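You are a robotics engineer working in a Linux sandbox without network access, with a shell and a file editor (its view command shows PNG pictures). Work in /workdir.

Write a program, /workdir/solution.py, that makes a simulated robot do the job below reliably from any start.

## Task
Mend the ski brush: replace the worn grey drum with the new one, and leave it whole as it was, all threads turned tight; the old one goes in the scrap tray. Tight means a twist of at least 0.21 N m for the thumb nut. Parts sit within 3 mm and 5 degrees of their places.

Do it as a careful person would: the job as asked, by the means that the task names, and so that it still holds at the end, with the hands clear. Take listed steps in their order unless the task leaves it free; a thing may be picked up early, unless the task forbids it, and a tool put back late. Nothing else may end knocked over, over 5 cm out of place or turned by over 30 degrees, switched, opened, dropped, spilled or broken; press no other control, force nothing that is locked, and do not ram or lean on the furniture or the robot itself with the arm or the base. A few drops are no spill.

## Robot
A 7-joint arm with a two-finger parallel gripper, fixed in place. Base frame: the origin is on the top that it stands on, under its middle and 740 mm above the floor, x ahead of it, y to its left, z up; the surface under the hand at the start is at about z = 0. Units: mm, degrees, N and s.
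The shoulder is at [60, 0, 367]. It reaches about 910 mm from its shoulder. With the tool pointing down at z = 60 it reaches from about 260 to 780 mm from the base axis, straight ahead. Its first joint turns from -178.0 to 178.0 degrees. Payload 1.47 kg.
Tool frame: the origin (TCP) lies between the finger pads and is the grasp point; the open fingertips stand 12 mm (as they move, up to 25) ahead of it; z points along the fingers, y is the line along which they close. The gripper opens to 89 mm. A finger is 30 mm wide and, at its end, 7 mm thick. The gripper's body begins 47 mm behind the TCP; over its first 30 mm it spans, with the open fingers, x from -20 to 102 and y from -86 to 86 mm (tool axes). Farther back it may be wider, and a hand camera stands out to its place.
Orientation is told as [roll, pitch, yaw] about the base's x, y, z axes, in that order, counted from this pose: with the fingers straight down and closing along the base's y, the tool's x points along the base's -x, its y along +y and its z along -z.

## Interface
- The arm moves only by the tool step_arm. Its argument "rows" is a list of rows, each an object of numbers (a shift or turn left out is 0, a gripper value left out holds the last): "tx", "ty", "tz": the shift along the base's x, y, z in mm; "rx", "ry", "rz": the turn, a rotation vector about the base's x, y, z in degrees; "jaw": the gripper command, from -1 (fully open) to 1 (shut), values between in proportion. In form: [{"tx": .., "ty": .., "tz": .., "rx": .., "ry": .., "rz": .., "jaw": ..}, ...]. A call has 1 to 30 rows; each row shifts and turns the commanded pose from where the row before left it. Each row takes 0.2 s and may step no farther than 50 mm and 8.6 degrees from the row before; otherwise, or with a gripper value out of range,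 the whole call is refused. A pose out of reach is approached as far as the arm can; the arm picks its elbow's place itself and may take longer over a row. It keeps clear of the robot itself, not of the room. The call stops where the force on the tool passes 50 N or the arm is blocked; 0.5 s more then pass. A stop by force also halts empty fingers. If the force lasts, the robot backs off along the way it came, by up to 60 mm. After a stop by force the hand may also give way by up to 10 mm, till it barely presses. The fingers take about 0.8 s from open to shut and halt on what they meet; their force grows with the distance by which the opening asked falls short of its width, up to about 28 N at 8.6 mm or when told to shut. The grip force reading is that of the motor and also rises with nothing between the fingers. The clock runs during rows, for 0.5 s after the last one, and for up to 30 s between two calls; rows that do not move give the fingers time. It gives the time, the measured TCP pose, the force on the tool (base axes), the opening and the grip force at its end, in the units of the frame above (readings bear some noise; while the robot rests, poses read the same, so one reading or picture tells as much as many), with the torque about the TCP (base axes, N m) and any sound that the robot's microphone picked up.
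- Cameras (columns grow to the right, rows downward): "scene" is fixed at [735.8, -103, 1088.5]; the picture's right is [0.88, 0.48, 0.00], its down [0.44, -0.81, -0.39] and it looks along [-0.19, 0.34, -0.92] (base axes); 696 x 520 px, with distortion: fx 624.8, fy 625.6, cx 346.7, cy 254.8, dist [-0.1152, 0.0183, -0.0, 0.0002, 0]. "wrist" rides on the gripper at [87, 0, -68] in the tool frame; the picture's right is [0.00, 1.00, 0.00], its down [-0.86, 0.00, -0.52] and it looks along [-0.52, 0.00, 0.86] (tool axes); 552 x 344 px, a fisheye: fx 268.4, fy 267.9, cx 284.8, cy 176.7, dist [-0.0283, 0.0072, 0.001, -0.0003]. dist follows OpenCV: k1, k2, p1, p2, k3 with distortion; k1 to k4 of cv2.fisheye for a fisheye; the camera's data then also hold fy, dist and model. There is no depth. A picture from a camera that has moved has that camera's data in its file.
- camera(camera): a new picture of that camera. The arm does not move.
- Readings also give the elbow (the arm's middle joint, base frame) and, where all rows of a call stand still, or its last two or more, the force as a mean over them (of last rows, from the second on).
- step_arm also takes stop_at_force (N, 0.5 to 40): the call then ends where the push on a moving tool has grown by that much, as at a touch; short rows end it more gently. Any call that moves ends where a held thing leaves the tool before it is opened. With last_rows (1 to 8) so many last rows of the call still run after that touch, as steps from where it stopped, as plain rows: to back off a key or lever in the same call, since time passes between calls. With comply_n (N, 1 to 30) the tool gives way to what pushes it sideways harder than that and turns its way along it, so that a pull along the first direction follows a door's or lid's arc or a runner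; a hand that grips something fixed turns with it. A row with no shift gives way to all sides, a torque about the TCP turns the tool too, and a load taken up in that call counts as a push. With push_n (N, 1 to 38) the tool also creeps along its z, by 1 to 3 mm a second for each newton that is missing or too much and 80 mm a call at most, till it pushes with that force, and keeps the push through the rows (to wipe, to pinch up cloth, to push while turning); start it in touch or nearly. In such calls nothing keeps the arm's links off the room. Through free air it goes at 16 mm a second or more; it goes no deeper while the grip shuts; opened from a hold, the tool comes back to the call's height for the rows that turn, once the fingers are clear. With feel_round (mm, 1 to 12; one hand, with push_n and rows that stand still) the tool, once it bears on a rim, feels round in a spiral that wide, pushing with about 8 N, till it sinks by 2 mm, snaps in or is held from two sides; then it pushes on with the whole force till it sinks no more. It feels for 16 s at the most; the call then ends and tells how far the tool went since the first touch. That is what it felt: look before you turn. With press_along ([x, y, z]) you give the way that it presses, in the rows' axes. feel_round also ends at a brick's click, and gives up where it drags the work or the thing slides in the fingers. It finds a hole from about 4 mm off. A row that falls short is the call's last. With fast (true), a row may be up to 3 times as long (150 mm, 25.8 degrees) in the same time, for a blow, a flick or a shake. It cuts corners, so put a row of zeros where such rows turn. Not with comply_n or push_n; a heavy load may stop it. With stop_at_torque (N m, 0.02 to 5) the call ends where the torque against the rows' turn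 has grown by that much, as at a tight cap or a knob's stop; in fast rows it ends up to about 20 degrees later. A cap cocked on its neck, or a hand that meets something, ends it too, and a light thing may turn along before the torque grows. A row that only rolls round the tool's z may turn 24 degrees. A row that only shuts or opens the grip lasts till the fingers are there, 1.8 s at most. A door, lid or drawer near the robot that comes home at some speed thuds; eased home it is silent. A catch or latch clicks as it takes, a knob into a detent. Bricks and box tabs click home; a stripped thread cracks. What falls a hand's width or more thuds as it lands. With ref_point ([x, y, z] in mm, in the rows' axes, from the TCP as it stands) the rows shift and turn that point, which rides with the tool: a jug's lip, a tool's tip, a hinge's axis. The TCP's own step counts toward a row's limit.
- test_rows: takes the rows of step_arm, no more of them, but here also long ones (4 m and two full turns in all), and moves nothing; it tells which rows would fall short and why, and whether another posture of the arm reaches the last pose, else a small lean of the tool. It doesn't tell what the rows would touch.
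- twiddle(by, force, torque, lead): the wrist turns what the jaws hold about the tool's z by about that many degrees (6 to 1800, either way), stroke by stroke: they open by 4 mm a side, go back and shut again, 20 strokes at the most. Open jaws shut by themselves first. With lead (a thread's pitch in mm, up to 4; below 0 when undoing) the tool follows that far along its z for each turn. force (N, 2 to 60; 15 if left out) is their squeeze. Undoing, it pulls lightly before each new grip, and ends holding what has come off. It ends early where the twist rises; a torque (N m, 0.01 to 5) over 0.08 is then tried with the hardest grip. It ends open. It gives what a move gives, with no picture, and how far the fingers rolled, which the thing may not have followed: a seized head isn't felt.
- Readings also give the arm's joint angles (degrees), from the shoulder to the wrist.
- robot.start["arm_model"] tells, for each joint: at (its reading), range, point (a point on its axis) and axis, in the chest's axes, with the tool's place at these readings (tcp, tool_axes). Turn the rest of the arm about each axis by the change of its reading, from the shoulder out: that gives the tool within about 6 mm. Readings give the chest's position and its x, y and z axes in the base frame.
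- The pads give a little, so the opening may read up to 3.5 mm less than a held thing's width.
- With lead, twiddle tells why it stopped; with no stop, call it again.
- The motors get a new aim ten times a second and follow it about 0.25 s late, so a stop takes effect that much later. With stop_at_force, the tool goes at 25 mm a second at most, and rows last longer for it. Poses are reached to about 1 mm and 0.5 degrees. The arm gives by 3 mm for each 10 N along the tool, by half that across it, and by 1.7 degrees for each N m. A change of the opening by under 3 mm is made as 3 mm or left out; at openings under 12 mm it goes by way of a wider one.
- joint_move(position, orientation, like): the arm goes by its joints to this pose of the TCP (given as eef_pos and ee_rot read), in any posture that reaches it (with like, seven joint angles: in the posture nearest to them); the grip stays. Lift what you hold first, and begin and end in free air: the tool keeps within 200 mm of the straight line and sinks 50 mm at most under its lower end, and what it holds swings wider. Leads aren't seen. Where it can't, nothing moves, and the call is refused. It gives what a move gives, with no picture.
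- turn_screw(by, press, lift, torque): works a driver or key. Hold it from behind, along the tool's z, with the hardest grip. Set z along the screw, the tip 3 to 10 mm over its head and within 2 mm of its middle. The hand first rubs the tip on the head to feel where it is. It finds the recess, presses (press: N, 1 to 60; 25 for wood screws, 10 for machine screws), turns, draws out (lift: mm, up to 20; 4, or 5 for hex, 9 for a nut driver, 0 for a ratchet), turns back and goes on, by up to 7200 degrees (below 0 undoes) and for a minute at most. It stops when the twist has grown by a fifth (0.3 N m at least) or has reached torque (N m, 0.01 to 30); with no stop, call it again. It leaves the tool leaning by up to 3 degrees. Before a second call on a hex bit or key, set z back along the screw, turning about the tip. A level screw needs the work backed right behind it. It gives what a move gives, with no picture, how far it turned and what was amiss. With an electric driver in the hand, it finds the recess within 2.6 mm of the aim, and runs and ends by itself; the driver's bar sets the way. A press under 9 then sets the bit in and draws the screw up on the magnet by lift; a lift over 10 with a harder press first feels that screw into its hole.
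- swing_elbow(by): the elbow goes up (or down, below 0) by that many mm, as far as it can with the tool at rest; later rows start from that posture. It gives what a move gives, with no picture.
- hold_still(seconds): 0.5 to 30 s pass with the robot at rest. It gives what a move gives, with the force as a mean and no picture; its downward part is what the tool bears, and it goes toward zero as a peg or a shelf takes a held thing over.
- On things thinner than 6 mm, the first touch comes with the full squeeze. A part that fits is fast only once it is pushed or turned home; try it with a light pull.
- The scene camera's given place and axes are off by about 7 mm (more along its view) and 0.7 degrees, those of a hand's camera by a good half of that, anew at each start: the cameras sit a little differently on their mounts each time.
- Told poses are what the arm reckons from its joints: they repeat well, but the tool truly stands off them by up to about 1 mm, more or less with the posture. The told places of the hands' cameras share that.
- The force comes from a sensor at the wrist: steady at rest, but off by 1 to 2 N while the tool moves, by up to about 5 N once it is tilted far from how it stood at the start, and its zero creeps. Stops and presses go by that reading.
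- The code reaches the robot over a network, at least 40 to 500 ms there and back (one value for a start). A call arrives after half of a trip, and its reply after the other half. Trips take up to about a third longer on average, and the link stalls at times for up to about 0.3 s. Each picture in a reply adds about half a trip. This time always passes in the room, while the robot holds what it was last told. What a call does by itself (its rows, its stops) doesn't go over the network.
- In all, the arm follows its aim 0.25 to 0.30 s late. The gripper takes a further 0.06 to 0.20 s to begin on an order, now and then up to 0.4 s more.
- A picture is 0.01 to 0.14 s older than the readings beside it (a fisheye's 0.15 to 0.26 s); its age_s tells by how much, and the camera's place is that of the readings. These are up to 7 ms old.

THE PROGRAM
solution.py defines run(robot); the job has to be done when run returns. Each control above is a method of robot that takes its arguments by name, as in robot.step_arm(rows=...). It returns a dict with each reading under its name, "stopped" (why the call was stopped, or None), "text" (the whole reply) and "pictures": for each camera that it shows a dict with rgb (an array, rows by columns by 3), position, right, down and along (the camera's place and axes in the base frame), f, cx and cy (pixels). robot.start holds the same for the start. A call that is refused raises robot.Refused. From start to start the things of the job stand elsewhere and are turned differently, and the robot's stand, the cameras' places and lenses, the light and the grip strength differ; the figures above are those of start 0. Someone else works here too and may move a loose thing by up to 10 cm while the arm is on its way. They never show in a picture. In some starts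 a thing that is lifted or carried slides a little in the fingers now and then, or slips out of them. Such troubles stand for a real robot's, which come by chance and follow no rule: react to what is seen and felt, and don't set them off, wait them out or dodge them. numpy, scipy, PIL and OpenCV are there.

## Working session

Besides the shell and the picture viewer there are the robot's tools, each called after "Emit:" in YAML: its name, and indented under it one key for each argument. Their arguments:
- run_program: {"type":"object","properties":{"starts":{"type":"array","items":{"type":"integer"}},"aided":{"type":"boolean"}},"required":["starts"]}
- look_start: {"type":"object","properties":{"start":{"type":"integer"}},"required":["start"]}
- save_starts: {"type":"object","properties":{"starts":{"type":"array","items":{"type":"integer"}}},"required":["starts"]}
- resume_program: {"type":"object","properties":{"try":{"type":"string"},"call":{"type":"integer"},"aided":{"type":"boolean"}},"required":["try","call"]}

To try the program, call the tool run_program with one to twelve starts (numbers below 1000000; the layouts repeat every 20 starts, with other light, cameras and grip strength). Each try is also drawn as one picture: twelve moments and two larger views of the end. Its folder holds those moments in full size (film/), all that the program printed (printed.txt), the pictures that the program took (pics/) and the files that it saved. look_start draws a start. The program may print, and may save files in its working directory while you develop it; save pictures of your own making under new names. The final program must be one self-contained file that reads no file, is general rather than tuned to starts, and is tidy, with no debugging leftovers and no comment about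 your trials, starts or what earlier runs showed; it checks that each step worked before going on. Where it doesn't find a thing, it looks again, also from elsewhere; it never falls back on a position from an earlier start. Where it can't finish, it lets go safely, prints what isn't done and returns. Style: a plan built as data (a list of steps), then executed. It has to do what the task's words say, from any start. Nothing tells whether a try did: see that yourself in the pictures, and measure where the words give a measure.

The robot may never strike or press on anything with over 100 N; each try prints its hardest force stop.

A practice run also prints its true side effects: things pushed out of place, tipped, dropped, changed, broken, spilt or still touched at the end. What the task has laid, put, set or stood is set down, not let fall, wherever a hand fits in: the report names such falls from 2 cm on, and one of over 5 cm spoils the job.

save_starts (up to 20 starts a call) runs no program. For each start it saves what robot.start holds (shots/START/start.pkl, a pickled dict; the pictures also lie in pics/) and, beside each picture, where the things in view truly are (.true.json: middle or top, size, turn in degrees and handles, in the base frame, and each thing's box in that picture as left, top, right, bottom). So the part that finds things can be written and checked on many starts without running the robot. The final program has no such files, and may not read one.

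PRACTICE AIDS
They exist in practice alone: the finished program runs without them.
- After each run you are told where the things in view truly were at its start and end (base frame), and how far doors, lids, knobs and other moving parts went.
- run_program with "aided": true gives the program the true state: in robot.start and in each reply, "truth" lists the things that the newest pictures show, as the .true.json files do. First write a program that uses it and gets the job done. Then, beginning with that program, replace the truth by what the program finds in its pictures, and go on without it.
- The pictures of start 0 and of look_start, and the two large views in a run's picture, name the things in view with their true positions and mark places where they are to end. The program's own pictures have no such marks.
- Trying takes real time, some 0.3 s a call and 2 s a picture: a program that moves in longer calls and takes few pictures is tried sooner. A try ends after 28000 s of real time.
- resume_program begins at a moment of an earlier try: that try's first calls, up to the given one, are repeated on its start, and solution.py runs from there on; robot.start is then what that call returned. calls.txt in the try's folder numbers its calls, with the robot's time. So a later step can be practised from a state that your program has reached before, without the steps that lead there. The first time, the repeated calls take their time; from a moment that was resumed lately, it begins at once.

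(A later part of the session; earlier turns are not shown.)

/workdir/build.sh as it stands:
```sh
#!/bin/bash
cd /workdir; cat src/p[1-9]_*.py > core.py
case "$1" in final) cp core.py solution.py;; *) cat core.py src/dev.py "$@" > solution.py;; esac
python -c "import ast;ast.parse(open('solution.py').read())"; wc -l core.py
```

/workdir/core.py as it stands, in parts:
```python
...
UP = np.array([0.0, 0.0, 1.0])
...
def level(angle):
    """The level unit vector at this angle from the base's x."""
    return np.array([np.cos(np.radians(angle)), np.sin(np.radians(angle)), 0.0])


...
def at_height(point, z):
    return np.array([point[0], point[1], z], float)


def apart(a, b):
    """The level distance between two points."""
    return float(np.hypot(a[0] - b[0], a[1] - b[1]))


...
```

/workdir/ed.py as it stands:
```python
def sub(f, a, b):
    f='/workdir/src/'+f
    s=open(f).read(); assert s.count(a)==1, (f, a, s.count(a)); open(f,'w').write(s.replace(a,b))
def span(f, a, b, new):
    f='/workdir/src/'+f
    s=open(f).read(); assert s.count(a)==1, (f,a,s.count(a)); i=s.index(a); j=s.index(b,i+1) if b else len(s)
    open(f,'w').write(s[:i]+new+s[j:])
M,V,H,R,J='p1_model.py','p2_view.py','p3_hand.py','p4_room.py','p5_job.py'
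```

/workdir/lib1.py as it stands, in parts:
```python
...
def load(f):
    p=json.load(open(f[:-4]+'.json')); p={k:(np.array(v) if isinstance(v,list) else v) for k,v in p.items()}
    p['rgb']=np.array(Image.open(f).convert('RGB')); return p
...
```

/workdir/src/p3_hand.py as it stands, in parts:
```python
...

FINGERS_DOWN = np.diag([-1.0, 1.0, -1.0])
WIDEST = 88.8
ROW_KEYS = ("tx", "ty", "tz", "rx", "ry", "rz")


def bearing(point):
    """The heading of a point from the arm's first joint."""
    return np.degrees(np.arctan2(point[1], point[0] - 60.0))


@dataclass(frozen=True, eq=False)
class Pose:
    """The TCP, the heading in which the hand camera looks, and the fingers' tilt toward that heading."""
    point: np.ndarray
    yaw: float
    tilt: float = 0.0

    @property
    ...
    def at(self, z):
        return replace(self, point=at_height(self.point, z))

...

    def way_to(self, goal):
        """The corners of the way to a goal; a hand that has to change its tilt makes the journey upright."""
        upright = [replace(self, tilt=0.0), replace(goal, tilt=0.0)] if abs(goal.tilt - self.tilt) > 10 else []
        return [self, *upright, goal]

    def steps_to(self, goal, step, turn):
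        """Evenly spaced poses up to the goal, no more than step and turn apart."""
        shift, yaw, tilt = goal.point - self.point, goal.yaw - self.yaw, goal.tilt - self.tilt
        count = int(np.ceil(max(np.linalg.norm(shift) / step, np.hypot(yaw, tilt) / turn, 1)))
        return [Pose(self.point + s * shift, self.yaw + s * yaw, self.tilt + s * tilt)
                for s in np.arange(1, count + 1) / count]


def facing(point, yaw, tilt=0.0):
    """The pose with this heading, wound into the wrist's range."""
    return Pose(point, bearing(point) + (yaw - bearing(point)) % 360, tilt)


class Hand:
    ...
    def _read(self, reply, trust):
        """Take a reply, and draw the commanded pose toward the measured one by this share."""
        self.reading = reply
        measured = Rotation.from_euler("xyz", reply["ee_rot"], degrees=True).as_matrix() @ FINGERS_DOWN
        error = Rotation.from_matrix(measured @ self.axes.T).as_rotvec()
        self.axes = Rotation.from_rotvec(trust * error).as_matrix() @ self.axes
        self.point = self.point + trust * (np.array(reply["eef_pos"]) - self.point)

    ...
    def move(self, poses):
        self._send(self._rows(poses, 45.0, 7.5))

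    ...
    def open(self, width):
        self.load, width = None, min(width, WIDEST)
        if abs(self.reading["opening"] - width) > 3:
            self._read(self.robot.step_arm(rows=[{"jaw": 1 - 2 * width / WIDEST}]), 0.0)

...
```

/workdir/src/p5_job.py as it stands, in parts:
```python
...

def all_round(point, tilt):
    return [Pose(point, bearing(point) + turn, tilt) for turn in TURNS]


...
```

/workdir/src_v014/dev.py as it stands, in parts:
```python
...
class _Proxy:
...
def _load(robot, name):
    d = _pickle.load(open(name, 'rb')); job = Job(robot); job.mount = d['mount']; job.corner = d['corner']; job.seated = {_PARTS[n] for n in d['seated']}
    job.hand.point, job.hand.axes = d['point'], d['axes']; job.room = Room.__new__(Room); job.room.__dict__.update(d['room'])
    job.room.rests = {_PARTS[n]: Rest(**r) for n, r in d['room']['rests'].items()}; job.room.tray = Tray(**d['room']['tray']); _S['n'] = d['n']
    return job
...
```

```bash
cd /workdir && cat lg.sh; grep -n "# 15[0-9]\|# 16[0-9]\|# 17[0-3]" runs/017_start47/log.txt | cut -c1-260 | head -40; cat runs/017_start47/printed.txt; ls runs/017_start47
```

```text
#!/bin/bash
# usage: lg.sh run_dir from_regex to_regex
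awk -v a="$2" -v b="$3" '$0~a{f=1} f&&$0~b&&n>0{exit} f{print;n++}' $1/log.txt | grep -v "hold_\|^[a-z]" | sed -e 's/ J \[.*\] / /; s/step_ //; s/stopped in row/STOP/; s/the force on the tool changed.*/force/; s/the torque grew.*/torque/; s/stop_at_//; s/^ *//' -e "s/'//g" | cut -c1-${4:-170}
197:     # 150 step_ {'stop_at_force': 12.0, 'n': 30} t 277.5 [430.1, 119.6, 220.2] [0.1, -42.0, 137.9] F [0.0, 0.3, -0.8] Mz 0.03 op 53.6 J [3, 16, -1, 118, 28, 80, 30] 
198:     # 151 step_ {'stop_at_force': 12.0, 'n': 2} t 278.6 [430.9, 119.6, 230.5] [0.1, -42.0, 137.9] F [-0.2, 0.2, -1.1] Mz 0.01 op 53.6 J [3, 16, -1, 118, 28, 81, 31] 
200:     # 153 step_ {'n': 11} t 281.9 [194.8, 161.4, 146.6] [-0.1, -41.9, 130.3] F [-0.1, 0.2, -0.9] Mz 0.02 op 53.6 J [11, -12, 6, 170, 50, 55, 24] 
201:     # 154 hold_ {'seconds': 0.5} t 283.1 [195.4, 161.0, 146.9] [-0.1, -41.9, 130.3] F [0.1, 0.3, -0.9] Mz 0.04 op 53.6 J [10, -12, 6, 170, 50, 55, 24] 
202:     # 155 camera wrist pic 13 new[533.0, 136.0, 21.0]y-95.0t0 white[377.0, 282.0, 21.0]y24.0t0 grip[346.0, -27.0, 26.0]y-23.0t0 nut[516.0, -27.0, 9.0]y-158.0t0 old[195.0, 162.0, 135.0]y-8.0t0
205:     # 156 step_ {'n': 3} t 285.2 [194.9, 161.6, 88.6] [-0.2, -41.9, 130.3] F [-0.1, 0.3, -0.6] Mz 0.02 op 53.6 J [12, 7, 7, 166, 62, 44, 10] 
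206:     # 157 step_ {'stop_at_force': 10.0, 'n': 4} t 286.7 [195.3, 161.5, 72.5] [-0.1, -42.0, 130.3] F [-0.2, 0.2, -0.6] Mz 0.0 op 53.6 J [12, 12, 8, 164, 65, 42, 6] 
207:     # 158 step_ {'stop_at_force': 5.0, 'n': 17} t 290.2 [195.3, 161.6, 37.2] [-0.1, -42.0, 130.3] F [0.1, 0.0, 0.1] Mz 0.02 op 53.6 J [12, 23, 9, 160, 72, 38, -2] stopped in row 14: the force on the tool changed by as much as was asked; the commanded pose
209:       # 159 step_ {'n': 1} t 291.5 [195.3, 161.6, 37.2] [-0.1, -42.0, 130.3] F [-0.2, 0.3, -0.4] Mz 0.01 op 77.5 J [12, 23, 9, 160, 72, 38, -2] 
210:       # 160 step_ {'n': 2} t 292.7 [194.6, 161.9, 86.5] [0.1, -41.9, 130.0] F [-0.2, 0.4, -0.5] Mz 0.01 op 77.5 J [12, 7, 7, 166, 62, 44, 10] 
213:       # 161 step_ {'n': 1} t 294.0 [195.6, 161.3, 86.4] [0.1, -42.0, 130.0] F [-0.1, 0.3, -0.5] Mz 0.01 op 88.9 J [12, 8, 7, 166, 62, 44, 10] 
214:       # 163 step_ {'n': 9} t 298.1 [194.5, 204.6, 113.9] [0.0, 0.2, 129.9] F [0.0, 0.0, -0.6] Mz 0.01 op 88.9 J [175, 31, -100, 169, 63, 35, 65] 
219:   # 164 step_ {'n': 1} t 299.1 [194.6, 204.3, 113.8] [0.0, 0.2, 129.9] F [0.1, -0.1, -0.4] Mz 0.01 op 88.9 J [175, 31, -100, 169, 64, 35, 64] 
222:   # 165 step_ {'n': 1} t 300.0 [194.6, 204.3, 113.8] [0.0, 0.2, 129.9] F [0.1, -0.1, -0.5] Mz 0.0 op 88.9 J [175, 31, -100, 169, 64, 35, 64] 
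225:   # 166 step_ {'n': 1} t 301.0 [194.6, 204.3, 113.8] [0.0, 0.2, 129.9] F [0.0, 0.1, -0.4] Mz 0.01 op 88.9 J [175, 31, -100, 169, 64, 35, 64] 
228:   # 167 step_ {'n': 1} t 301.9 [194.6, 204.3, 113.8] [0.0, 0.2, 129.9] F [0.0, -0.1, -0.5] Mz 0.0 op 88.9 J [175, 31, -100, 169, 64, 35, 64] 
231:   # 168 step_ {'n': 1} t 302.9 [194.6, 204.3, 113.8] [0.0, 0.2, 129.9] F [-0.1, -0.2, -0.5] Mz 0.01 op 88.9 J [175, 31, -100, 169, 64, 35, 64] 
234:   # 169 step_ {'n': 1} t 303.8 [194.6, 204.3, 113.8] [0.0, 0.2, 129.9] F [0.1, -0.2, -0.5] Mz 0.01 op 88.9 J [175, 31, -100, 169, 64, 35, 64] 
237:   # 170 step_ {'n': 1} t 304.8 [194.6, 204.3, 113.8] [0.0, 0.2, 129.9] F [0.0, 0.0, -0.5] Mz 0.01 op 88.9 J [175, 31, -100, 169, 64, 35, 64] 
put the worn drum in the scrap tray: the arm did not get there: out of reach
put the worn drum in the scrap tray: the arm did not get there: out of reach
put the worn drum in the scrap tray: the arm did not get there: out of reach
put the worn drum in the scrap tray: the arm did not get there: out of reach
put the worn drum in the scrap tray: the arm did not get there: out of reach
put the worn drum in the scrap tray: the arm did not get there: out of reach
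put the worn drum in the scrap tray: the arm did not get there: out of reach
Not done: put the worn drum in the scrap tray; put on the new drum; put on the white drum; put on the grip; screw the thumb nut on tight; see that the worn drum is still in the tray; take the hand away
t 304.8 calls 170 pics 13 cpu 5
calls.txt
film
film.png
log.txt
pics
printed.txt
solution.py
state1.pkl
state2.pkl
state3.pkl
state4.pkl
```

```bash
cd /workdir && python - <<'E'
import pickle,glob,numpy as np
np.set_printoptions(precision=1,suppress=True)
s=pickle.load(open(sorted(glob.glob('shots/*/start.pkl'))[0],'rb'))
m=s['arm_model']
print(type(m), m if not isinstance(m,dict) else list(m.keys()))
for k,v in m.items(): print(k,v)
E
grep -n "within_reach\|REACH\|bearing" src/p*.py | cut -c1-170; sed -n 208,222p runs/017_start47/log.txt | cut -c1-220
```

```text
<class 'dict'> ['at', 'range', 'point', 'axis', 'slides', 'tcp', 'tool_axes']
at [69.09, -33.67, -31.16, 122.16, -16.71, 87.62, -136.92]
range [[-175.0, 175.0], [-116.0, 118.0], [-175.0, 175.0], [-3.0, 181.0], [-175.0, 175.0], [-95.0, 178.0], [-175.0, 175.0]]
point [[60.0, 0.0, 0.0], [60.0, 0.0, 0.0], [2.0, -151.7, 243.9], [40.7, -126.5, 268.8], [308.1, 93.1, 328.8], [308.1, 93.1, 328.8], [363.7, 145.0, 231.8]]
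axis [[0.0, 0.0, 1.0], [-0.9341, 0.357, 0.0], [-0.1979, -0.5179, 0.8323], [-0.6456, 0.7078, 0.2869], [0.7298, 0.6824, -0.0415], [-0.683, 0.7304, -0.0003], [0.0003, -0.0001, -1.0]]
slides [False, False, False, False, False, False, False]
tcp [363.7, 145.0, 82.0]
tool_axes [[-1.0, 0.0, -0.0003], [0.0, 1.0, -0.0001], [0.0003, -0.0001, -1.0]]
src/p3_hand.py:8:def bearing(point):
src/p3_hand.py:26:        """The yaw counted from the arm's bearing; the wrist allows nearly 0 to 360."""
src/p3_hand.py:27:        return self.yaw - bearing(self.point)
src/p3_hand.py:59:    return Pose(point, bearing(point) + (yaw - bearing(point)) % 360, tilt)
src/p3_hand.py:72:        guess = bearing(self.point) + 180 - self.reading["joint angles"][6]
src/p3_hand.py:140:        like = [float(bearing(pose.point)), 0, 0, 115, 0, 70, float(180 - pose.turn)]
src/p5_job.py:6:REACH = (300.0, 700.0)  # distances from the base's axis at which the upright hand turns freely
src/p5_job.py:14:def within_reach(point):
src/p5_job.py:16:    return at_height(point * np.clip(distance, *REACH) / distance, point[2])
src/p5_job.py:20:    return [Pose(point, bearing(point) + turn, tilt) for turn in TURNS]
src/p5_job.py:62:            self.travel(facing(at_height(point, OVERVIEW), bearing(point) + turn))
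src/p5_job.py:69:            self.hand.unfold(Pose(guess + OVERVIEW * UP, bearing(guess) + 320))
src/p5_job.py:79:            self.travel(facing(over + ahead * level(bearing(over) + turn), bearing(over) + turn))
src/p5_job.py:108:            yaw = bearing(point) + turn
src/p5_job.py:109:            pose = facing(within_reach(at_height(point + (-20 if part is NUT else 45) * level(yaw), 130)), yaw)
src/p5_job.py:131:        round_brush = [self.room.brush + 180 * level(bearing(self.room.brush) + a) for a in (90, 270)]
src/p5_job.py:198:                point = distance * level(bearing(self.hand.point)) + OVERVIEW * UP
src/p5_job.py:201:                    self.hand.unfold(Pose(point, bearing(point) + 180))
src/p5_job.py:474:            self.carry_to_shaft(nut, THREAD_START, [bearing(self.room.brush) + STROKE[1]])
     > release  worn drum Rest([195.1 161.3  25. ] l0.0 h0 cNone)
       # 159 step_ {'n': 1} t 291.5 [195.3, 161.6, 37.2] [-0.1, -42.0, 130.3] F [-0.2, 0.3, -0.4] Mz 0.01 op 77.5 J [12, 23, 9, 160, 72, 38, -2] 
       # 160 step_ {'n': 2} t 292.7 [194.6, 161.9, 86.5] [0.1, -41.9, 130.0] F [-0.2, 0.4, -0.5] Mz 0.01 op 77.5 J [12, 7, 7, 166, 62, 44, 10] 
   > find  worn drum
     > examine  worn drum [195.1 161.3  25. ]
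       # 161 step_ {'n': 1} t 294.0 [195.6, 161.3, 86.4] [0.1, -42.0, 130.0] F [-0.1, 0.3, -0.5] Mz 0.01 op 88.9 J [12, 8, 7, 166, 62, 44, 10] 
       # 163 step_ {'n': 9} t 298.1 [194.5, 204.6, 113.9] [0.0, 0.2, 129.9] F [0.0, 0.0, -0.6] Mz 0.01 op 88.9 J [175, 31, -100, 169, 63, 35, 65] 
     <! examine Trouble('the arm did not get there: out of reach')
   <! find Trouble('the arm did not get there: out of reach')
 <! scrap Trouble('the arm did not get there: out of reach')
 > recover 
   # 164 step_ {'n': 1} t 299.1 [194.6, 204.3, 113.8] [0.0, 0.2, 129.9] F [0.1, -0.1, -0.4] Mz 0.01 op 88.9 J [175, 31, -100, 169, 64, 35, 64] 
 <! recover Trouble('the arm did not get there: out of reach')
 > recover 
   # 165 step_ {'n': 1} t 300.0 [194.6, 204.3, 113.8] [0.0, 0.2, 129.9] F [0.1, -0.1, -0.5] Mz 0.0 op 88.9 J [175, 31, -100, 169, 64, 35, 64] 
```

```bash
cd /workdir && cat > t19.py <<'E'
import pickle,glob,numpy as np
from scipy.spatial.transform import Rotation as Ro
np.set_printoptions(precision=1,suppress=True)
s=pickle.load(open(sorted(glob.glob('shots/*/start.pkl'))[0],'rb'))
m=s['arm_model']
def fk(q):
    P=np.array(m['point'],float);A=np.array(m['axis'],float);T=np.array(m['tcp'],float);X=np.array(m['tool_axes'],float)
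    for i in range(7):
        R=Ro.from_rotvec(A[i]/np.linalg.norm(A[i])*np.radians(q[i]-m['at'][i])).as_matrix()
        P[i+1:]=(P[i+1:]-P[i])@R.T+P[i];A[i+1:]=A[i+1:]@R.T;T=R@(T-P[i])+P[i];X=X@R.T
    return P,T,X
if __name__=='__main__':
  for j4 in (0,20,40,60,120,150,155,160,165,170,175):
    P,T,X=fk([0,0,0,j4,0,60,0]);print(j4,round(np.linalg.norm(P[4]-P[0])))
E
python t19.py
python - <<'E'
import re,glob,numpy as np
# J4 vs. radius from shoulder for upright poses in logs
rows=[]
for f in glob.glob('/workdir/runs/01[4-7]_start*/log.txt'):
    for l in open(f):
        m=re.search(r't [\d.]+ \[(.*?)\] \[(.*?)\] F .* J \[(.*?)\]',l)
        if m:
            p=eval(m[1]);r=eval(m[2]);J=eval(m[3])
            if abs(r[1])<3 and abs(r[0])<3: rows.append((np.hypot(p[0]-60,p[1]),p[2],*J,f.split('/')[-2]))
rows.sort()
seen=set()
for r in rows:
    k=(r[-1],round(r[0]/10),round(r[1]/30))
    if k in seen: continue
    seen.add(k)
    if r[0]<275: print([round(x) for x in r[:-1]],r[-1])
E
```

```text
0 636
20 649
40 642
60 615
120 431
150 293
155 268
160 243
165 217
170 191
175 165
[178, 71, 69, -28, -98, 176, -91, 28, -54] 015_start28
[179, 75, 66, -27, -94, 177, -89, 27, -55] 015_start28
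[179, 41, 83, -42, -117, 172, -107, 39, 136] 015_start28
[209, 47, -42, 11, -4, 177, -6, -9, 104] 014_start37
[210, 100, -42, -13, -5, 181, -5, 12, 103] 014_start37
[210, 151, -38, -35, -10, 180, -10, 34, 106] 014_start37
[231, 94, 8, -7, 24, 176, 15, 11, -25] 016_start40
[231, 36, 37, 18, -21, 170, -42, -10, 16] 016_start40
[232, 50, 28, 12, -14, 171, -44, -4, 16] 016_start40
[240, 401, 56, -61, -30, 142, -26, 94, -77] 015_start28
[240, 198, -17, -40, 30, 171, 25, 48, -45] 015_start28
[240, 141, 13, -22, -7, 175, -6, 27, -107] 016_start27
[240, 129, -11, -18, 4, 175, 4, 23, -90] 014_start35
[240, 130, -24, -20, 31, 174, 24, 25, 98] 015_start28
[240, 130, 12, -18, -8, 175, -6, 23, -100] 016_start27
[240, 244, 65, -69, -53, 163, -49, 79, -39] 017_start48
[240, 252, 30, -48, -23, 166, -19, 61, -65] 016_start28
[240, 236, 20, -43, -11, 168, -9, 55, -48] 015_start28
[242, 130, -11, -20, 37, 174, 29, 25, -122] 016_start40
[242, 130, -52, -21, 44, 173, 34, 27, 66] 014_start29
[245, 114, 175, 31, -100, 169, 64, 35, 64] 017_start47
[245, 131, 42, -18, -21, 174, -16, 24, -88] 015_start39
[245, 131, 42, -18, -21, 174, -16, 24, -88] 015_start39
[246, 130, -118, 20, 137, 173, -32, 26, 112] 016_start28
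[246, 130, 12, -18, 24, 174, 17, 24, 80] 017_start48
[247, 130, -37, -16, 7, 174, 5, 23, 92] 014_start37
[247, 400, -22, -47, -7, 143, -5, 84, 101] 014_start37
[250, 130, -1, -21, 50, 171, 36, 27, 75] 016_start40
[251, 399, 6, -51, 22, 142, 17, 87, 61] 016_start27
[251, 131, 1, -21, 50, 171, 36, 27, 86] 016_start27
[251, 140, 8, -22, 41, 171, 30, 29, 61] 016_start27
[252, 71, -2, 6, 22, 170, -26, 5, -9] 016_start40
[252, 130, 64, -19, -44, 172, -31, 26, -80] 017_start43
[253, 94, -34, -4, 42, 172, 16, 11, 29] 014_start35
[253, 52, -19, 14, 7, 165, -58, 2, 83] 014_start35
[253, 37, -7, 19, -6, 162, -72, -2, 96] 014_start35
[256, 130, -19, -15, 24, 172, 15, 23, -90] 015_start25
[257, 130, 5, -21, 55, 170, 39, 28, 42] 016_start27
[257, 400, 67, -55, -30, 140, -24, 90, 108] 017_start45
[257, 130, 33, -16, -30, 171, -20, 24, -96] 017_start48
[257, 130, 5, -16, 28, 171, 19, 23, 107] 016_start28
[258, 130, 72, -25, -66, 168, -48, 32, 112] 017_start45
[258, 130, 5, -21, 56, 170, 39, 28, 53] 017_start43
[258, 400, 9, -52, 27, 141, 21, 88, 55] 017_start43
[259, 130, 18, -14, 0, 171, 1, 22, -129] 016_start40
[259, 130, 12, -16, 32, 171, 21, 23, -120] 017_start46
[260, 129, 66, -53, -84, 165, -72, 56, -41] 015_start36
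[260, 86, -10, 1, 38, 171, -3, 9, -29] 016_start40
[260, 71, -2, 7, 22, 169, -28, 6, -12] 016_start40
[261, 130, -16, -18, -47, 170, -30, 25, -70] 014_start37
[261, 130, 10, -16, 36, 170, 23, 24, 55] 014_start39
[261, 130, 52, -14, -28, 170, -17, 24, 131] 015_start28
[261, 94, 58, -55, -96, 163, -84, 55, -72] 015_start28
[262, 51, 68, -56, -110, 160, -95, 52, -66] 015_start28
[262, 130, -1, -23, 64, 168, 45, 30, -28] 016_start32
[262, 36, 70, -58, -114, 158, -99, 52, -64] 015_start28
[263, 130, 52, -13, -8, 171, -5, 23, 72] 017_start44
[263, 130, 4, -13, -3, 171, -1, 22, 21] 016_start34
[263, 130, 94, -40, -80, 165, -64, 44, -25] 015_start24
[263, 130, 59, -14, -16, 171, -10, 22, 75] 016_start24
[264, 99, 3, -3, 6, 170, 1, 13, 99] 015_start36
[264, 151, 6, -19, 4, 170, 3, 28, 98] 015_start36
[264, 294, 1, -64, -48, 154, -42, 83, 124] 015_start27
[265, 42, 24, 17, -3, 164, -50, -1, 107] 017_start46
[265, 40, 9, 16, -2, 167, -6, -4, 104] 015_start36
[265, 68, 17, 8, 11, 168, -20, 4, -96] 017_start46
[265, 130, -107, 14, 145, 170, -21, 24, 105] 014_start20
[265, 40, 9, 16, -2, 167, -6, -4, 104] 015_start36
[265, 58, 12, 12, 10, 166, -42, 3, 100] 017_start46
[265, 27, 34, 22, -13, 162, -52, -6, 111] 017_start46
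[266, 400, 35, -46, 18, 140, 13, 84, -15] 014_start35
[266, 130, 34, -14, 33, 170, 19, 23, -13] 014_start35
[267, 130, 15, -12, 19, 170, 10, 23, -126] 017_start43
[267, 130, -33, -14, -34, 169, -20, 23, 2] 014_start37
[269, 130, 11, -13, 22, 170, 13, 23, 81] 017_start50
[269, 400, 17, -49, 27, 139, 20, 87, 56] 017_start52
[269, 136, 13, -16, 35, 169, 21, 25, 44] 014_start39
[269, 130, 11, -17, 56, 168, 34, 26, 56] 017_start52
[270, 130, 29, -12, 12, 169, 6, 22, 65] 015_start22
[270, 304, -31, -46, -30, 154, -23, 70, 159] 015_start27
[270, 130, 18, -12, 25, 169, 13, 22, 59] 014_start21
[271, 400, 10, -52, 31, 139, 24, 88, 52] 016_start32
[271, 130, 51, -12, 18, 169, 9, 23, -89] 014_start39
[271, 130, 2, -21, 67, 167, 43, 29, 50] 016_start32
[272, 92, 32, 0, -12, 168, -1, 11, -109] 017_start50
[272, 71, 12, 7, 6, 168, -7, 6, -105] 017_start50
[273, 130, -25, -20, 65, 166, 41, 28, 37] 017_start46
[273, 36, 22, 18, 1, 165, 11, -3, -118] 017_start50
[273, 130, 53, -12, 19, 169, 9, 22, -84] 015_start21
[274, 129, 16, -11, 8, 168, 4, 22, 66] 014_start30
[275, 130, 30, -11, 10, 168, 5, 22, 73] 017_start41
```

```bash
cd /workdir && cp -r src src_v017 && python - <<'E'
from ed import *
span(H,'FINGERS_DOWN = np.diag','@dataclass(frozen=True, eq=False)','''FINGERS_DOWN = np.diag([-1.0, 1.0, -1.0])
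WIDEST = 88.8
ROW_KEYS = ("tx", "ty", "tz", "rx", "ry", "rz")
SHOULDER = np.array([60.0, 0.0, 0.0])
REACH = (275.0, 650.0)  # level distances from the shoulder at which the upright hand turns freely


def bearing(point):
    """The heading of a point from the shoulder."""
    return np.degrees(np.arctan2(point[1] - SHOULDER[1], point[0] - SHOULDER[0]))


def within_reach(point):
    return SHOULDER + np.clip(apart(point, SHOULDER), *REACH) * level(bearing(point)) + point[2] * UP


''')
span(H,'    def way_to(self, goal):','def facing(','''    def way_to(self, goal):
        """The corners of the way to a goal; a hand that has to change its tilt makes the journey upright."""
        upright = [Pose(within_reach(pose.point), pose.yaw) for pose in (self, goal)]
        return [self, *upright, goal] if abs(goal.tilt - self.tilt) > 10 else [self, goal]

    def steps_to(self, goal, step, turn):
        """Poses on an arc round the shoulder up to the goal, no more than step and turn apart."""
        start, end = np.array([(apart(pose.point, SHOULDER), bearing(pose.point), pose.point[2], pose.yaw, pose.tilt)
                               for pose in (self, goal)])
        out, about, up, yaw, tilt = end - start
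        length = np.linalg.norm([out, np.radians(about) * max(start[0], end[0]), up])
        count = int(np.ceil(max(length / step, np.hypot(yaw, tilt) / turn, 1)))
        return [Pose(SHOULDER + distance * level(heading) + z * UP, *angles)
                for distance, heading, z, *angles in np.linspace(start, end, count + 1)[1:]]


''')
sub(J,'''REACH = (300.0, 700.0)  # distances from the base's axis at which the upright hand turns freely
''','')
span(J,'def within_reach(point):','def all_round(','')
E
cat > src/x_try.py <<'E'


def run(robot):
    job = _load(_Proxy(robot), '/workdir/runs/017_start47/state4.pkl')
    job.hand._read(robot.start, 1.0)
    rb = job.robot
    print(robot.start['joint angles'], robot.start['elbow'])
    r = rb.swing_elbow(by=300); print(r['text'])
    job.hand._read(r, 1.0)
    try:
        job.hand.move([job.hand.pose.at(200)]); print('rise ok', job.hand.reading['joint angles'])
    except Trouble as e: print('rise', e, job.hand.reading['joint angles'], job.hand.point)
    try:
        p = job.hand.pose
        job.hand.move([replace(p, point=at_height(SHOULDER + 330 * level(bearing(p.point)), p.point[2] + 30))]); print('out ok', job.hand.reading['joint angles'])
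    except Trouble as e: print('out', e, job.hand.reading['joint angles'], job.hand.point)
E
./build.sh src/x_try.py
```

```text
1221 core.py
```

Emit:
resume_program:
  try: "017_start47"
  call: 163
  aided: true

```text
start 47: the program ran to its end; ended at 302 s after 3 calls; force stops 0; side effects: none; picture: runs/018_start47/film.png
truly, at the start (base frame, mm): new drum middle [533.0, 136.0, 21.0], turned -95.0 degrees; white nylon drum middle [430.0, 120.0, 103.0], turned 0.0 degrees; brush grip middle [430.0, 120.0, 150.0], turned 0.0 degrees; thumb nut middle [430.0, 120.0, 185.0], turned 0.0 degrees; worn grey drum middle [430.0, 120.0, 61.0], turned 0.0 degrees; roto scrap top [200.0, 160.0, 4.0], turned 0.0 degrees
truly, at the end (base frame, mm): new drum middle [533.0, 136.0, 21.0], turned -95.0 degrees; white nylon drum middle [377.0, 282.0, 21.0], turned 24.0 degrees; brush grip middle [346.0, -27.0, 26.0], turned -23.0 degrees; thumb nut middle [516.0, -27.0, 9.0], turned -158.0 degrees; worn grey drum middle [195.0, 162.0, 25.0], turned -8.0 degrees; roto scrap top [200.0, 160.0, 4.0], turned 0.0 degrees; scrap tray middle [200.0, 160.0, 13.0], turned 0.0 degrees; purple grip wax tin middle [10.0, 490.0, 28.0], turned 54.0 degrees; blue grip wax tin middle [-60.0, 480.0, 28.0], turned 41.0 degrees; green grip wax tin middle [-130.0, 490.0, 28.0], turned 28.0 degrees
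[175.2, 31.3, -100.3, 169.1, 63.4, 34.7, 64.6] [-79.1, 63.9, 621.9]
time_s: 299.2
eef_pos: [194.6, 204.3, 113.8]
ee_rot: [0.0, 0.2, 129.9]
wrist_force: [0.1, -0.2, -0.5]
moment: [0.04, 0.0, 0.01]
opening: 88.9
finger_force: 0.1
joint angles: [175.2, 31.3, -100.3, 169.1, 63.5, 34.7, 64.5]
elbow: [-79.1, 63.9, 621.9]
out of reach, approached as far as the arm can: row 1
chest position: [0.1, 0.1, 367.0]
chest axes: [[1.0, 0.0, 0.0], [0.0, 1.0, 0.0], [0.0, 0.0, 1.0]]
rise the arm did not get there: out of reach [175.2, 31.3, -100.3, 169.1, 63.5, 34.7, 64.5] [194.6 204.3 113.8]
out ok [156.8, 27.3, -93.2, 154.0, 47.6, 38.1, 72.4]
```

```bash
cd /workdir && python - <<'E'
import re,glob,numpy as np
from collections import Counter
for pat in ('017','016','014'):
  c=Counter(); mx={}
  for f in sorted(glob.glob(f'/workdir/runs/{pat}_start*/log.txt')):
    for l in open(f):
        m=re.search(r't [\d.]+ \[(.*?)\] \[(.*?)\] F .* J \[(.*?)\]',l)
        if m:
            p=eval(m[1]);J=eval(m[3])
            d=abs(J[0]-np.degrees(np.arctan2(p[1],p[0]-60)))
            c[int(d//20)*20]+=1
            k=f.split('/')[-2][-2:]
            mx[k]=max(mx.get(k,(0,0)),(round(d),J[0]))
  print(pat,sorted(c.items())); print(mx)
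E
grep -n "def wound" -A5 src/p3_hand.py; grep -n "def recover" -A12 src/p5_job.py
```

```text
017 [(0, 2059), (20, 618), (40, 132), (60, 42), (80, 143), (100, 117), (120, 101), (140, 91), (160, 15)]
{'41': (56, 78), '42': (51, -18), '43': (64, 80), '44': (132, 172), '45': (155, 129), '46': (57, 54), '47': (118, 175), '48': (154, 104), '49': (62, -4), '50': (150, -94), '51': (164, -112), '52': (67, 58)}
016 [(0, 2228), (20, 1056), (40, 362), (60, 201), (80, 204), (100, 205), (120, 51), (140, 37), (180, 5)]
{'22': (152, -137), '24': (143, 156), '25': (106, 109), '27': (64, -24), '28': (147, -118), '31': (107, -27), '32': (135, -133), '33': (140, 154), '34': (137, -128), '40': (190, -167)}
014 [(0, 2094), (20, 900), (40, 377), (60, 221), (80, 156), (100, 194), (120, 217), (140, 184), (160, 62), (180, 3)]
{'20': (176, -154), '21': (89, -69), '23': (155, -106), '26': (188, -166), '28': (35, -50), '29': (177, -169), '30': (138, 169), '35': (68, -21), '36': (24, 2), '37': (62, -25), '38': (137, 152), '39': (53, 35)}
94:    def wound(self):
95-        """Whether the wrist has swung over into a posture in which it turns less freely."""
96-        _, _, _, _, roll, bend, _ = self.reading["joint angles"]
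97-        return bend < 0 or abs(roll) > 80
98-
99-    def _read(self, reply, trust):
392:    def recover(self):
393-        """After trouble: note where a part fell, or set down what is still held."""
394-        hand, part = self.hand, self.hand.load
395-        if part and hand.holding:
396-            self.lift(part)
397-            self.park(part)
398-        elif part:
399-            self.room.rests[part] = resting(part, hand.point)
400-        hand.open(WIDEST)
401-        if self.room:
402-            hand.move([hand.pose.at(max(hand.point[2] + 10, self.room.lowest(hand.pose)))])
403-
404-    # ------------------------------------------------------------ the steps
```

```bash
cd /workdir && python - <<'E'
import re,glob,numpy as np
for k in (44,45,48,50,51):
  print('---',k); last=None
  for l in open(f'/workdir/runs/017_start{k}/log.txt'):
        if l.startswith('STEP') or ' STEP' in l: print(l.strip()); continue
        m=re.search(r'# (\d+) (\S+).* t [\d.]+ \[(.*?)\] \[(.*?)\] F .* J \[(.*?)\]',l)
        if m:
            p=eval(m[3]);J=eval(m[5])
            if last is None or abs(J[0]-last[0])>30 or abs(J[2]-last[2])>30:
                print('  ',m[1],m[2],[round(x) for x in p],'r',round(np.hypot(p[0]-60,p[1])),'b',round(np.degrees(np.arctan2(p[1],p[0]-60))),m[4],J); last=J
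E
```

```text
--- 44
STEP 0 after call 0
   1 joint [366, 267, 400] r 406 b 41 -0.1, 0.2, 1.0 (41, -14, 0, 120, 0, 75, -140)
STEP 1 after call 30
   108 step_ [432, 109, 63] r 388 b 16 0.2, -0.1, -43.7 (10, 21, 5, 145, -7, 14, -115)
STEP 2 after call 111
STEP 3 after call 123
   132 step_ [256, 487, 68] r 525 b 68 -0.2, -42.1, -11.7 (55, 48, 32, 107, -77, 68, -33)
   138 step_ [298, 478, 130] r 534 b 64 0.0, 0.1, -11.6 (17, 43, 52, 111, -45, 49, -76)
   142 step_ [212, 496, 130] r 519 b 73 0.0, -0.1, 168.3 (53, 28, 20, 117, -16, 38, 96)
STEP 4 after call 144
   147 step_ [380, 270, 240] r 419 b 40 -0.3, -42.0, 130.6 (21, 8, 0, 128, 43, 68, 45)
   164 step_ [110, 333, 130] r 337 b 81 -0.1, 0.1, 144.1 (79, 0, 3, 156, 0, 24, 118)
   173 step_ [380, 270, 400] r 419 b 40 0.2, 0.2, 0.1 (73, -14, -29, 117, -6, 75, -134)
STEP 5 after call 181
   193 step_ [284, 172, 82] r 282 b 38 -0.1, -41.8, 97.6 (27, 11, -11, 161, 90, 43, 12)
STEP 6 after call 208
   217 step_ [229, 523, 130] r 550 b 72 0.0, 0.0, 128.0 (93, 33, -22, 109, 18, 41, 112)
   222 step_ [255, 489, 84] r 526 b 68 0.0, -0.2, -28.5 (52, 35, 16, 115, -18, 33, -71)
   223 step_ [255, 488, 82] r 526 b 68 -0.3, -41.8, -21.5 (84, 43, -2, 103, -48, 57, -40)
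   234 step_ [346, 370, 296] r 467 b 52 -0.1, -0.2, -33.2 (46, 2, 6, 120, 0, 58, -94)
STEP 7 after call 258
   265 step_ [512, 293, 130] r 538 b 33 -0.2, 0.0, 148.8 (74, 40, -46, 110, 39, 46, 38)
   277 step_ [380, 270, 270] r 418 b 40 0.0, 0.2, 150.1 (109, -15, -66, 133, -17, 54, 83)
STEP 8 after call 281
   284 step_ [445, 92, 130] r 396 b 14 0.1, -0.3, 126.3 (133, -18, -122, 143, -30, 31, 89)
   321 step_ [380, 271, 261] r 419 b 40 -0.2, 0.2, 10.3 (132, -52, -79, 129, -53, 75, -110)
   325 step_ [380, 270, 209] r 419 b 40 -0.2, 0.0, 70.0 (151, -2, -110, 138, -3, 42, 152)
STEP 9 after call 372
   379 step_ [104, 319, 130] r 322 b 82 0.0, 0.2, 164.3 (156, -8, -78, 159, -20, 24, 112)
STEP 10 after call 383
   384 step_ [103, 319, 400] r 322 b 82 -0.1, 0.1, 164.5 (134, -42, -38, 132, -24, 84, 123)
--- 45
STEP 0 after call 0
   1 joint [450, -147, 400] r 417 b -21 0.1, 0.2, -60.7 (-16, -12, -4, 118, -1, 74, -139)
STEP 1 after call 30
STEP 2 after call 112
STEP 3 after call 124
   127 step_ [460, -149, 240] r 427 b -20 0.1, -27.7, 79.5 (15, 10, -50, 125, 36, 66, 46)
   140 step_ [300, -139, 130] r 277 b -30 0.0, 0.2, 81.6 (88, 24, -107, 165, 47, 31, 36)
STEP 4 after call 146
   157 step_ [326, 46, 148] r 269 b 10 -0.1, -42.1, 79.8 (52, -25, -75, 168, 36, 31, 48)
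   160 step_ [326, 45, 89] r 269 b 10 -0.1, -42.0, 79.8 (86, -32, -110, 165, 39, 17, 38)
   167 step_ [334, 90, 130] r 288 b 18 0.0, 0.1, 79.6 (153, 12, -129, 165, 22, 24, 103)
   179 step_ [460, -149, 400] r 427 b -20 -0.1, 0.0, -155.6 (116, 13, -141, 116, 9, 75, -52)
STEP 5 after call 181
   199 step_ [460, -149, 267] r 426 b -20 0.2, -41.9, 67.2 (66, -20, -101, 129, 25, 59, 63)
   203 step_ [460, -149, 73] r 427 b -20 0.3, -41.9, 74.6 (95, -48, -133, 125, 5, 40, 59)
STEP 6 after call 207
STEP 7 after call 233
   252 step_ [460, -148, 270] r 426 b -20 -0.1, -0.2, -90.6 (70, -42, -80, 128, -45, 69, -75)
STEP 8 after call 256
   264 step_ [340, -292, 130] r 404 b -46 -0.1, -0.1, 66.2 (77, -18, -126, 142, -29, 31, 88)
   277 step_ [434, -178, 261] r 414 b -25 -0.1, 0.1, -105.7 (64, -46, -78, 131, -49, 70, -62)
   282 step_ [460, -149, 209] r 427 b -20 -0.1, -0.1, 9.3 (93, -5, -113, 136, -7, 42, 156)
   330 step_ [460, -148, 273] r 427 b -20 0.2, -42.1, -90.5 (86, -28, -80, 135, -71, 81, -47)
STEP 9 after call 332
STEP 10 after call 343
   344 step_ [303, 84, 400] r 257 b 19 0.0, 0.1, 119.9 (67, -55, -30, 140, -24, 90, 108)
--- 48
STEP 0 after call 0
   1 joint [416, -88, 400] r 366 b -14 0.0, 0.0, -53.9 (-9, -22, -4, 126, -2, 75, -138)
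   13 step_ [422, -115, 400] r 379 b -18 0.1, -0.2, 22.5 (-53, -23, 29, 124, 11, 76, 129)
   28 step_ [428, -163, 280] r 402 b -24 -0.1, -0.1, -87.1 (-18, -10, -6, 135, -1, 54, -116)
STEP 1 after call 30
STEP 2 after call 103
   106 step_ [425, -112, 238] r 382 b -17 -0.1, 0.4, 92.8 (13, -11, -29, 143, -8, 46, 76)
   113 step_ [288, -212, 36] r 312 b -43 0.2, 0.1, 66.8 (-22, 22, -10, 155, 47, 5, 35)
STEP 3 after call 115
   118 step_ [425, -112, 239] r 382 b -17 0.0, -42.0, 82.8 (11, 9, -50, 129, 43, 77, 35)
   130 step_ [302, -357, 129] r 432 b -56 -0.1, 0.1, -170.9 (-21, 17, -33, 136, 19, 31, -79)
   134 step_ [392, -343, 130] r 478 b -46 -0.1, 0.0, 9.1 (14, 41, -62, 123, 51, 47, 90)
STEP 4 after call 136
   139 step_ [426, -114, 240] r 383 b -17 0.0, -42.1, 72.9 (84, -4, -121, 135, 40, 66, 46)
   146 step_ [290, 81, 265] r 244 b 19 0.0, -42.1, 89.7 (20, -48, -38, 169, 18, 58, 74)
   150 step_ [290, 82, 89] r 245 b 20 0.1, -42.1, 89.5 (93, -27, -108, 168, 47, 21, 30)
   157 step_ [291, 126, 130] r 263 b 29 0.0, 0.0, 89.5 (54, -14, -31, 170, -19, 23, 132)
STEP 5 after call 172
   174 step_ [587, -324, 130] r 619 b -32 -0.1, 0.1, -147.6 (105, -66, -115, 85, -62, 69, -32)
   190 step_ [425, -113, 267] r 382 b -17 -0.3, -41.7, 56.7 (46, -60, -81, 146, -24, 46, 110)
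   192 step_ [425, -112, 106] r 382 b -17 0.0, -41.7, 56.5 (64, -61, -115, 146, -37, 25, 103)
STEP 6 after call 198
   210 step_ [348, -350, 82] r 453 b -51 -0.2, -41.7, 169.3 (102, -63, -129, 89, -55, 98, 2)
   217 step_ [424, -113, 267] r 381 b -17 -0.1, -42.0, 83.8 (61, -32, -92, 130, 8, 65, 66)
STEP 7 after call 224
   227 step_ [311, -175, 130] r 306 b -35 -0.1, -0.1, 56.9 (26, -10, -66, 162, -24, 24, 105)
   236 step_ [288, -212, 92] r 311 b -43 0.1, 0.1, -113.0 (46, -44, -103, 154, -76, 44, -58)
   243 step_ [425, -112, 270] r 382 b -17 0.1, -0.1, 92.6 (30, -18, -45, 140, -16, 54, 83)
STEP 8 after call 247
   254 step_ [482, -252, 130] r 492 b -31 0.0, -0.3, -103.0 (-21, 23, -10, 124, 6, 34, -112)
STEP 9 after call 325
   328 step_ [273, 123, 130] r 246 b 30 0.1, 0.2, 119.2 (12, -18, 24, 174, 17, 24, 80)
   332 step_ [314, 42, 130] r 258 b 9 -0.2, -0.2, -60.5 (34, -16, -30, 171, -20, 24, -97)
STEP 10 after call 342
--- 50
STEP 0 after call 0
   1 joint [418, 213, 400] r 417 b 31 0.2, -0.1, -9.4 (36, -12, -5, 118, -1, 74, -139)
STEP 1 after call 30
STEP 2 after call 110
STEP 3 after call 122
   125 step_ [430, 220, 239] r 431 b 31 0.2, -41.7, -49.7 (22, 6, 27, 131, -51, 63, -48)
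   137 step_ [454, 93, 129] r 405 b 13 0.0, -0.1, 128.1 (25, 11, -12, 142, 5, 27, 62)
   141 step_ [511, 23, 130] r 452 b 3 -0.3, 0.0, -52.0 (-10, 17, 13, 132, -8, 31, -119)
STEP 4 after call 143
   153 step_ [198, 263, 147] r 297 b 62 -0.5, -42.0, -47.3 (26, 19, 57, 141, -47, 73, -13)
   163 step_ [228, 230, 130] r 285 b 54 0.0, 0.3, -47.4 (-62, 22, 105, 164, -45, 30, -48)
   167 step_ [166, 298, 130] r 316 b 70 -0.1, 0.0, 132.3 (-67, 4, 136, 160, -8, 23, 124)
STEP 5 after call 171
   177 step_ [411, 281, 141] r 449 b 39 -0.1, 0.2, -74.2 (-108, -18, 148, 132, 18, 34, -80)
   224 step_ [271, 456, 130] r 503 b 65 0.0, 0.0, 149.9 (-65, -38, 127, 118, 44, 46, 66)
   237 step_ [430, 220, 267] r 431 b 31 -0.4, -41.9, -6.9 (-11, -22, 47, 154, -52, 17, -87)
   239 step_ [430, 219, 106] r 430 b 31 -0.2, -41.8, -7.2 (-87, -30, 125, 140, -116, 10, -10)
STEP 6 after call 245
   246 step_ [387, 229, 400] r 399 b 35 0.3, -41.7, -7.9 (20, -38, 25, 148, -26, 42, -112)
   250 step_ [501, 100, 130] r 452 b 13 0.2, 0.2, 68.0 (20, 17, -7, 132, 4, 31, 122)
   254 step_ [466, 17, 130] r 406 b 2 0.2, -0.1, -112.3 (-14, 11, 16, 142, -7, 27, -60)
STEP 7 after call 273
   280 step_ [339, 55, 130] r 284 b 11 -0.1, 0.0, -60.1 (26, -9, -16, 166, -7, 22, -104)
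STEP 8 after call 296
   342 step_ [430, 220, 205] r 431 b 31 0.1, -0.3, 0.5 (15, 3, 16, 135, -2, 41, -149)
STEP 9 after call 375
   382 step_ [162, 292, 130] r 309 b 71 -0.2, 0.1, 142.5 (4, -12, 73, 161, 27, 25, 89)
   387 step_ [431, 220, 400] r 431 b 31 0.1, 0.2, -9.0 (27, -9, 3, 115, 1, 74, -141)
STEP 10 after call 392
--- 51
STEP 0 after call 0
   1 joint [378, 281, 400] r 425 b 41 -0.1, 0.1, 1.6 (42, -10, 0, 116, 0, 75, -140)
STEP 1 after call 30
   111 step_ [327, 107, 69] r 288 b 22 0.2, 0.0, -38.1 (8, 9, 10, 165, -14, 6, -110)
STEP 2 after call 111
STEP 3 after call 123
   132 step_ [296, 417, 68] r 479 b 61 0.3, -42.1, -9.4 (43, 40, 34, 123, -86, 62, -29)
   137 joint [221, 392, 399] r 424 b 68 0.2, 0.0, -112.5 (65, -11, 2, 116, 0, 74, 0)
STEP 4 after call 146
   149 step_ [380, 270, 240] r 419 b 40 0.2, -42.0, -30.1 (30, -1, 28, 140, -55, 55, -53)
   166 step_ [177, 275, 130] r 299 b 67 -0.4, -0.1, -45.6 (7, -12, 66, 162, 27, 26, -87)
   170 step_ [115, 340, 130] r 344 b 81 0.0, 0.2, 134.3 (-11, -20, 98, 152, 40, 31, 98)
STEP 5 after call 174
   176 step_ [529, 161, 130] r 496 b 19 0.0, -0.1, 74.3 (-112, -36, 129, 120, 41, 43, 96)
   185 step_ [517, 117, 82] r 471 b 14 -0.1, -42.0, 124.3 (-150, -49, 144, 102, 59, 82, 18)
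   192 step_ [380, 270, 267] r 419 b 40 -0.3, -41.8, 119.1 (-110, 1, 131, 134, 47, 63, 54)
STEP 6 after call 200
   212 step_ [295, 417, 82] r 479 b 61 0.1, -35.5, -9.5 (-67, -39, 138, 130, -31, 21, -63)
   227 step_ [378, 414, 284] r 522 b 52 -0.2, -37.4, 132.5 (-100, -20, 133, 110, 55, 74, 56)
STEP 7 after call 243
   250 step_ [550, 225, 130] r 540 b 25 0.1, 0.1, -90.2 (-131, -32, 154, 112, 21, 41, -80)
   262 step_ [379, 270, 270] r 418 b 40 0.1, 0.0, -69.9 (-100, 7, 141, 133, -6, 53, -65)
STEP 8 after call 266
   274 step_ [328, 88, 130] r 282 b 18 0.0, -0.2, 91.7 (-135, 10, 149, 167, -13, 23, 115)
   287 step_ [363, 218, 261] r 373 b 36 0.0, 0.0, -80.6 (-79, 29, 118, 141, -30, 58, -39)
   290 step_ [380, 270, 210] r 419 b 40 -0.1, 0.1, 9.7 (-46, 39, 91, 134, -48, 58, -114)
   296 step_ [380, 270, 207] r 419 b 40 0.0, -0.1, 69.9 (-16, 2, 57, 138, -2, 41, 152)
   302 step_ [380, 270, 208] r 419 b 40 0.3, -0.1, 10.1 (-47, 23, 88, 136, -32, 48, -126)
   304 step_ [380, 270, 207] r 419 b 40 0.0, -0.1, 69.8 (-16, 2, 56, 138, -2, 41, 152)
   306 step_ [381, 270, 207] r 419 b 40 0.3, -0.2, 10.0 (-46, 24, 88, 136, -33, 48, -126)
   308 step_ [380, 270, 205] r 419 b 40 0.2, 0.1, 69.9 (-15, 2, 55, 137, -3, 42, 152)
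   310 step_ [380, 270, 206] r 419 b 40 0.1, -0.1, 10.1 (-46, 24, 87, 136, -33, 48, -126)
   312 step_ [380, 271, 205] r 419 b 40 0.1, -0.1, 70.0 (-14, 2, 54, 138, -3, 41, 152)
   314 step_ [381, 270, 204] r 419 b 40 0.3, -0.2, 10.4 (-46, 25, 87, 136, -34, 48, -125)
   316 step_ [380, 270, 203] r 419 b 40 0.1, -0.1, 69.8 (-12, 3, 52, 138, -3, 41, 152)
   318 step_ [381, 270, 204] r 419 b 40 -0.1, -0.2, 10.0 (-45, 25, 87, 136, -34, 48, -124)
   321 step_ [380, 270, 202] r 419 b 40 -0.1, 0.0, 69.7 (-12, 3, 52, 138, -3, 41, 153)
   323 step_ [381, 270, 203] r 419 b 40 0.2, 0.1, 10.2 (-45, 25, 86, 136, -34, 48, -125)
   341 step_ [380, 269, 272] r 418 b 40 0.1, -41.9, -60.0 (-63, -16, 118, 122, -25, 70, -54)
STEP 9 after call 343
STEP 10 after call 354
   355 step_ [107, 326, 400] r 330 b 82 0.0, 0.0, 154.4 (-58, 35, 150, 132, -17, 80, 125)
```

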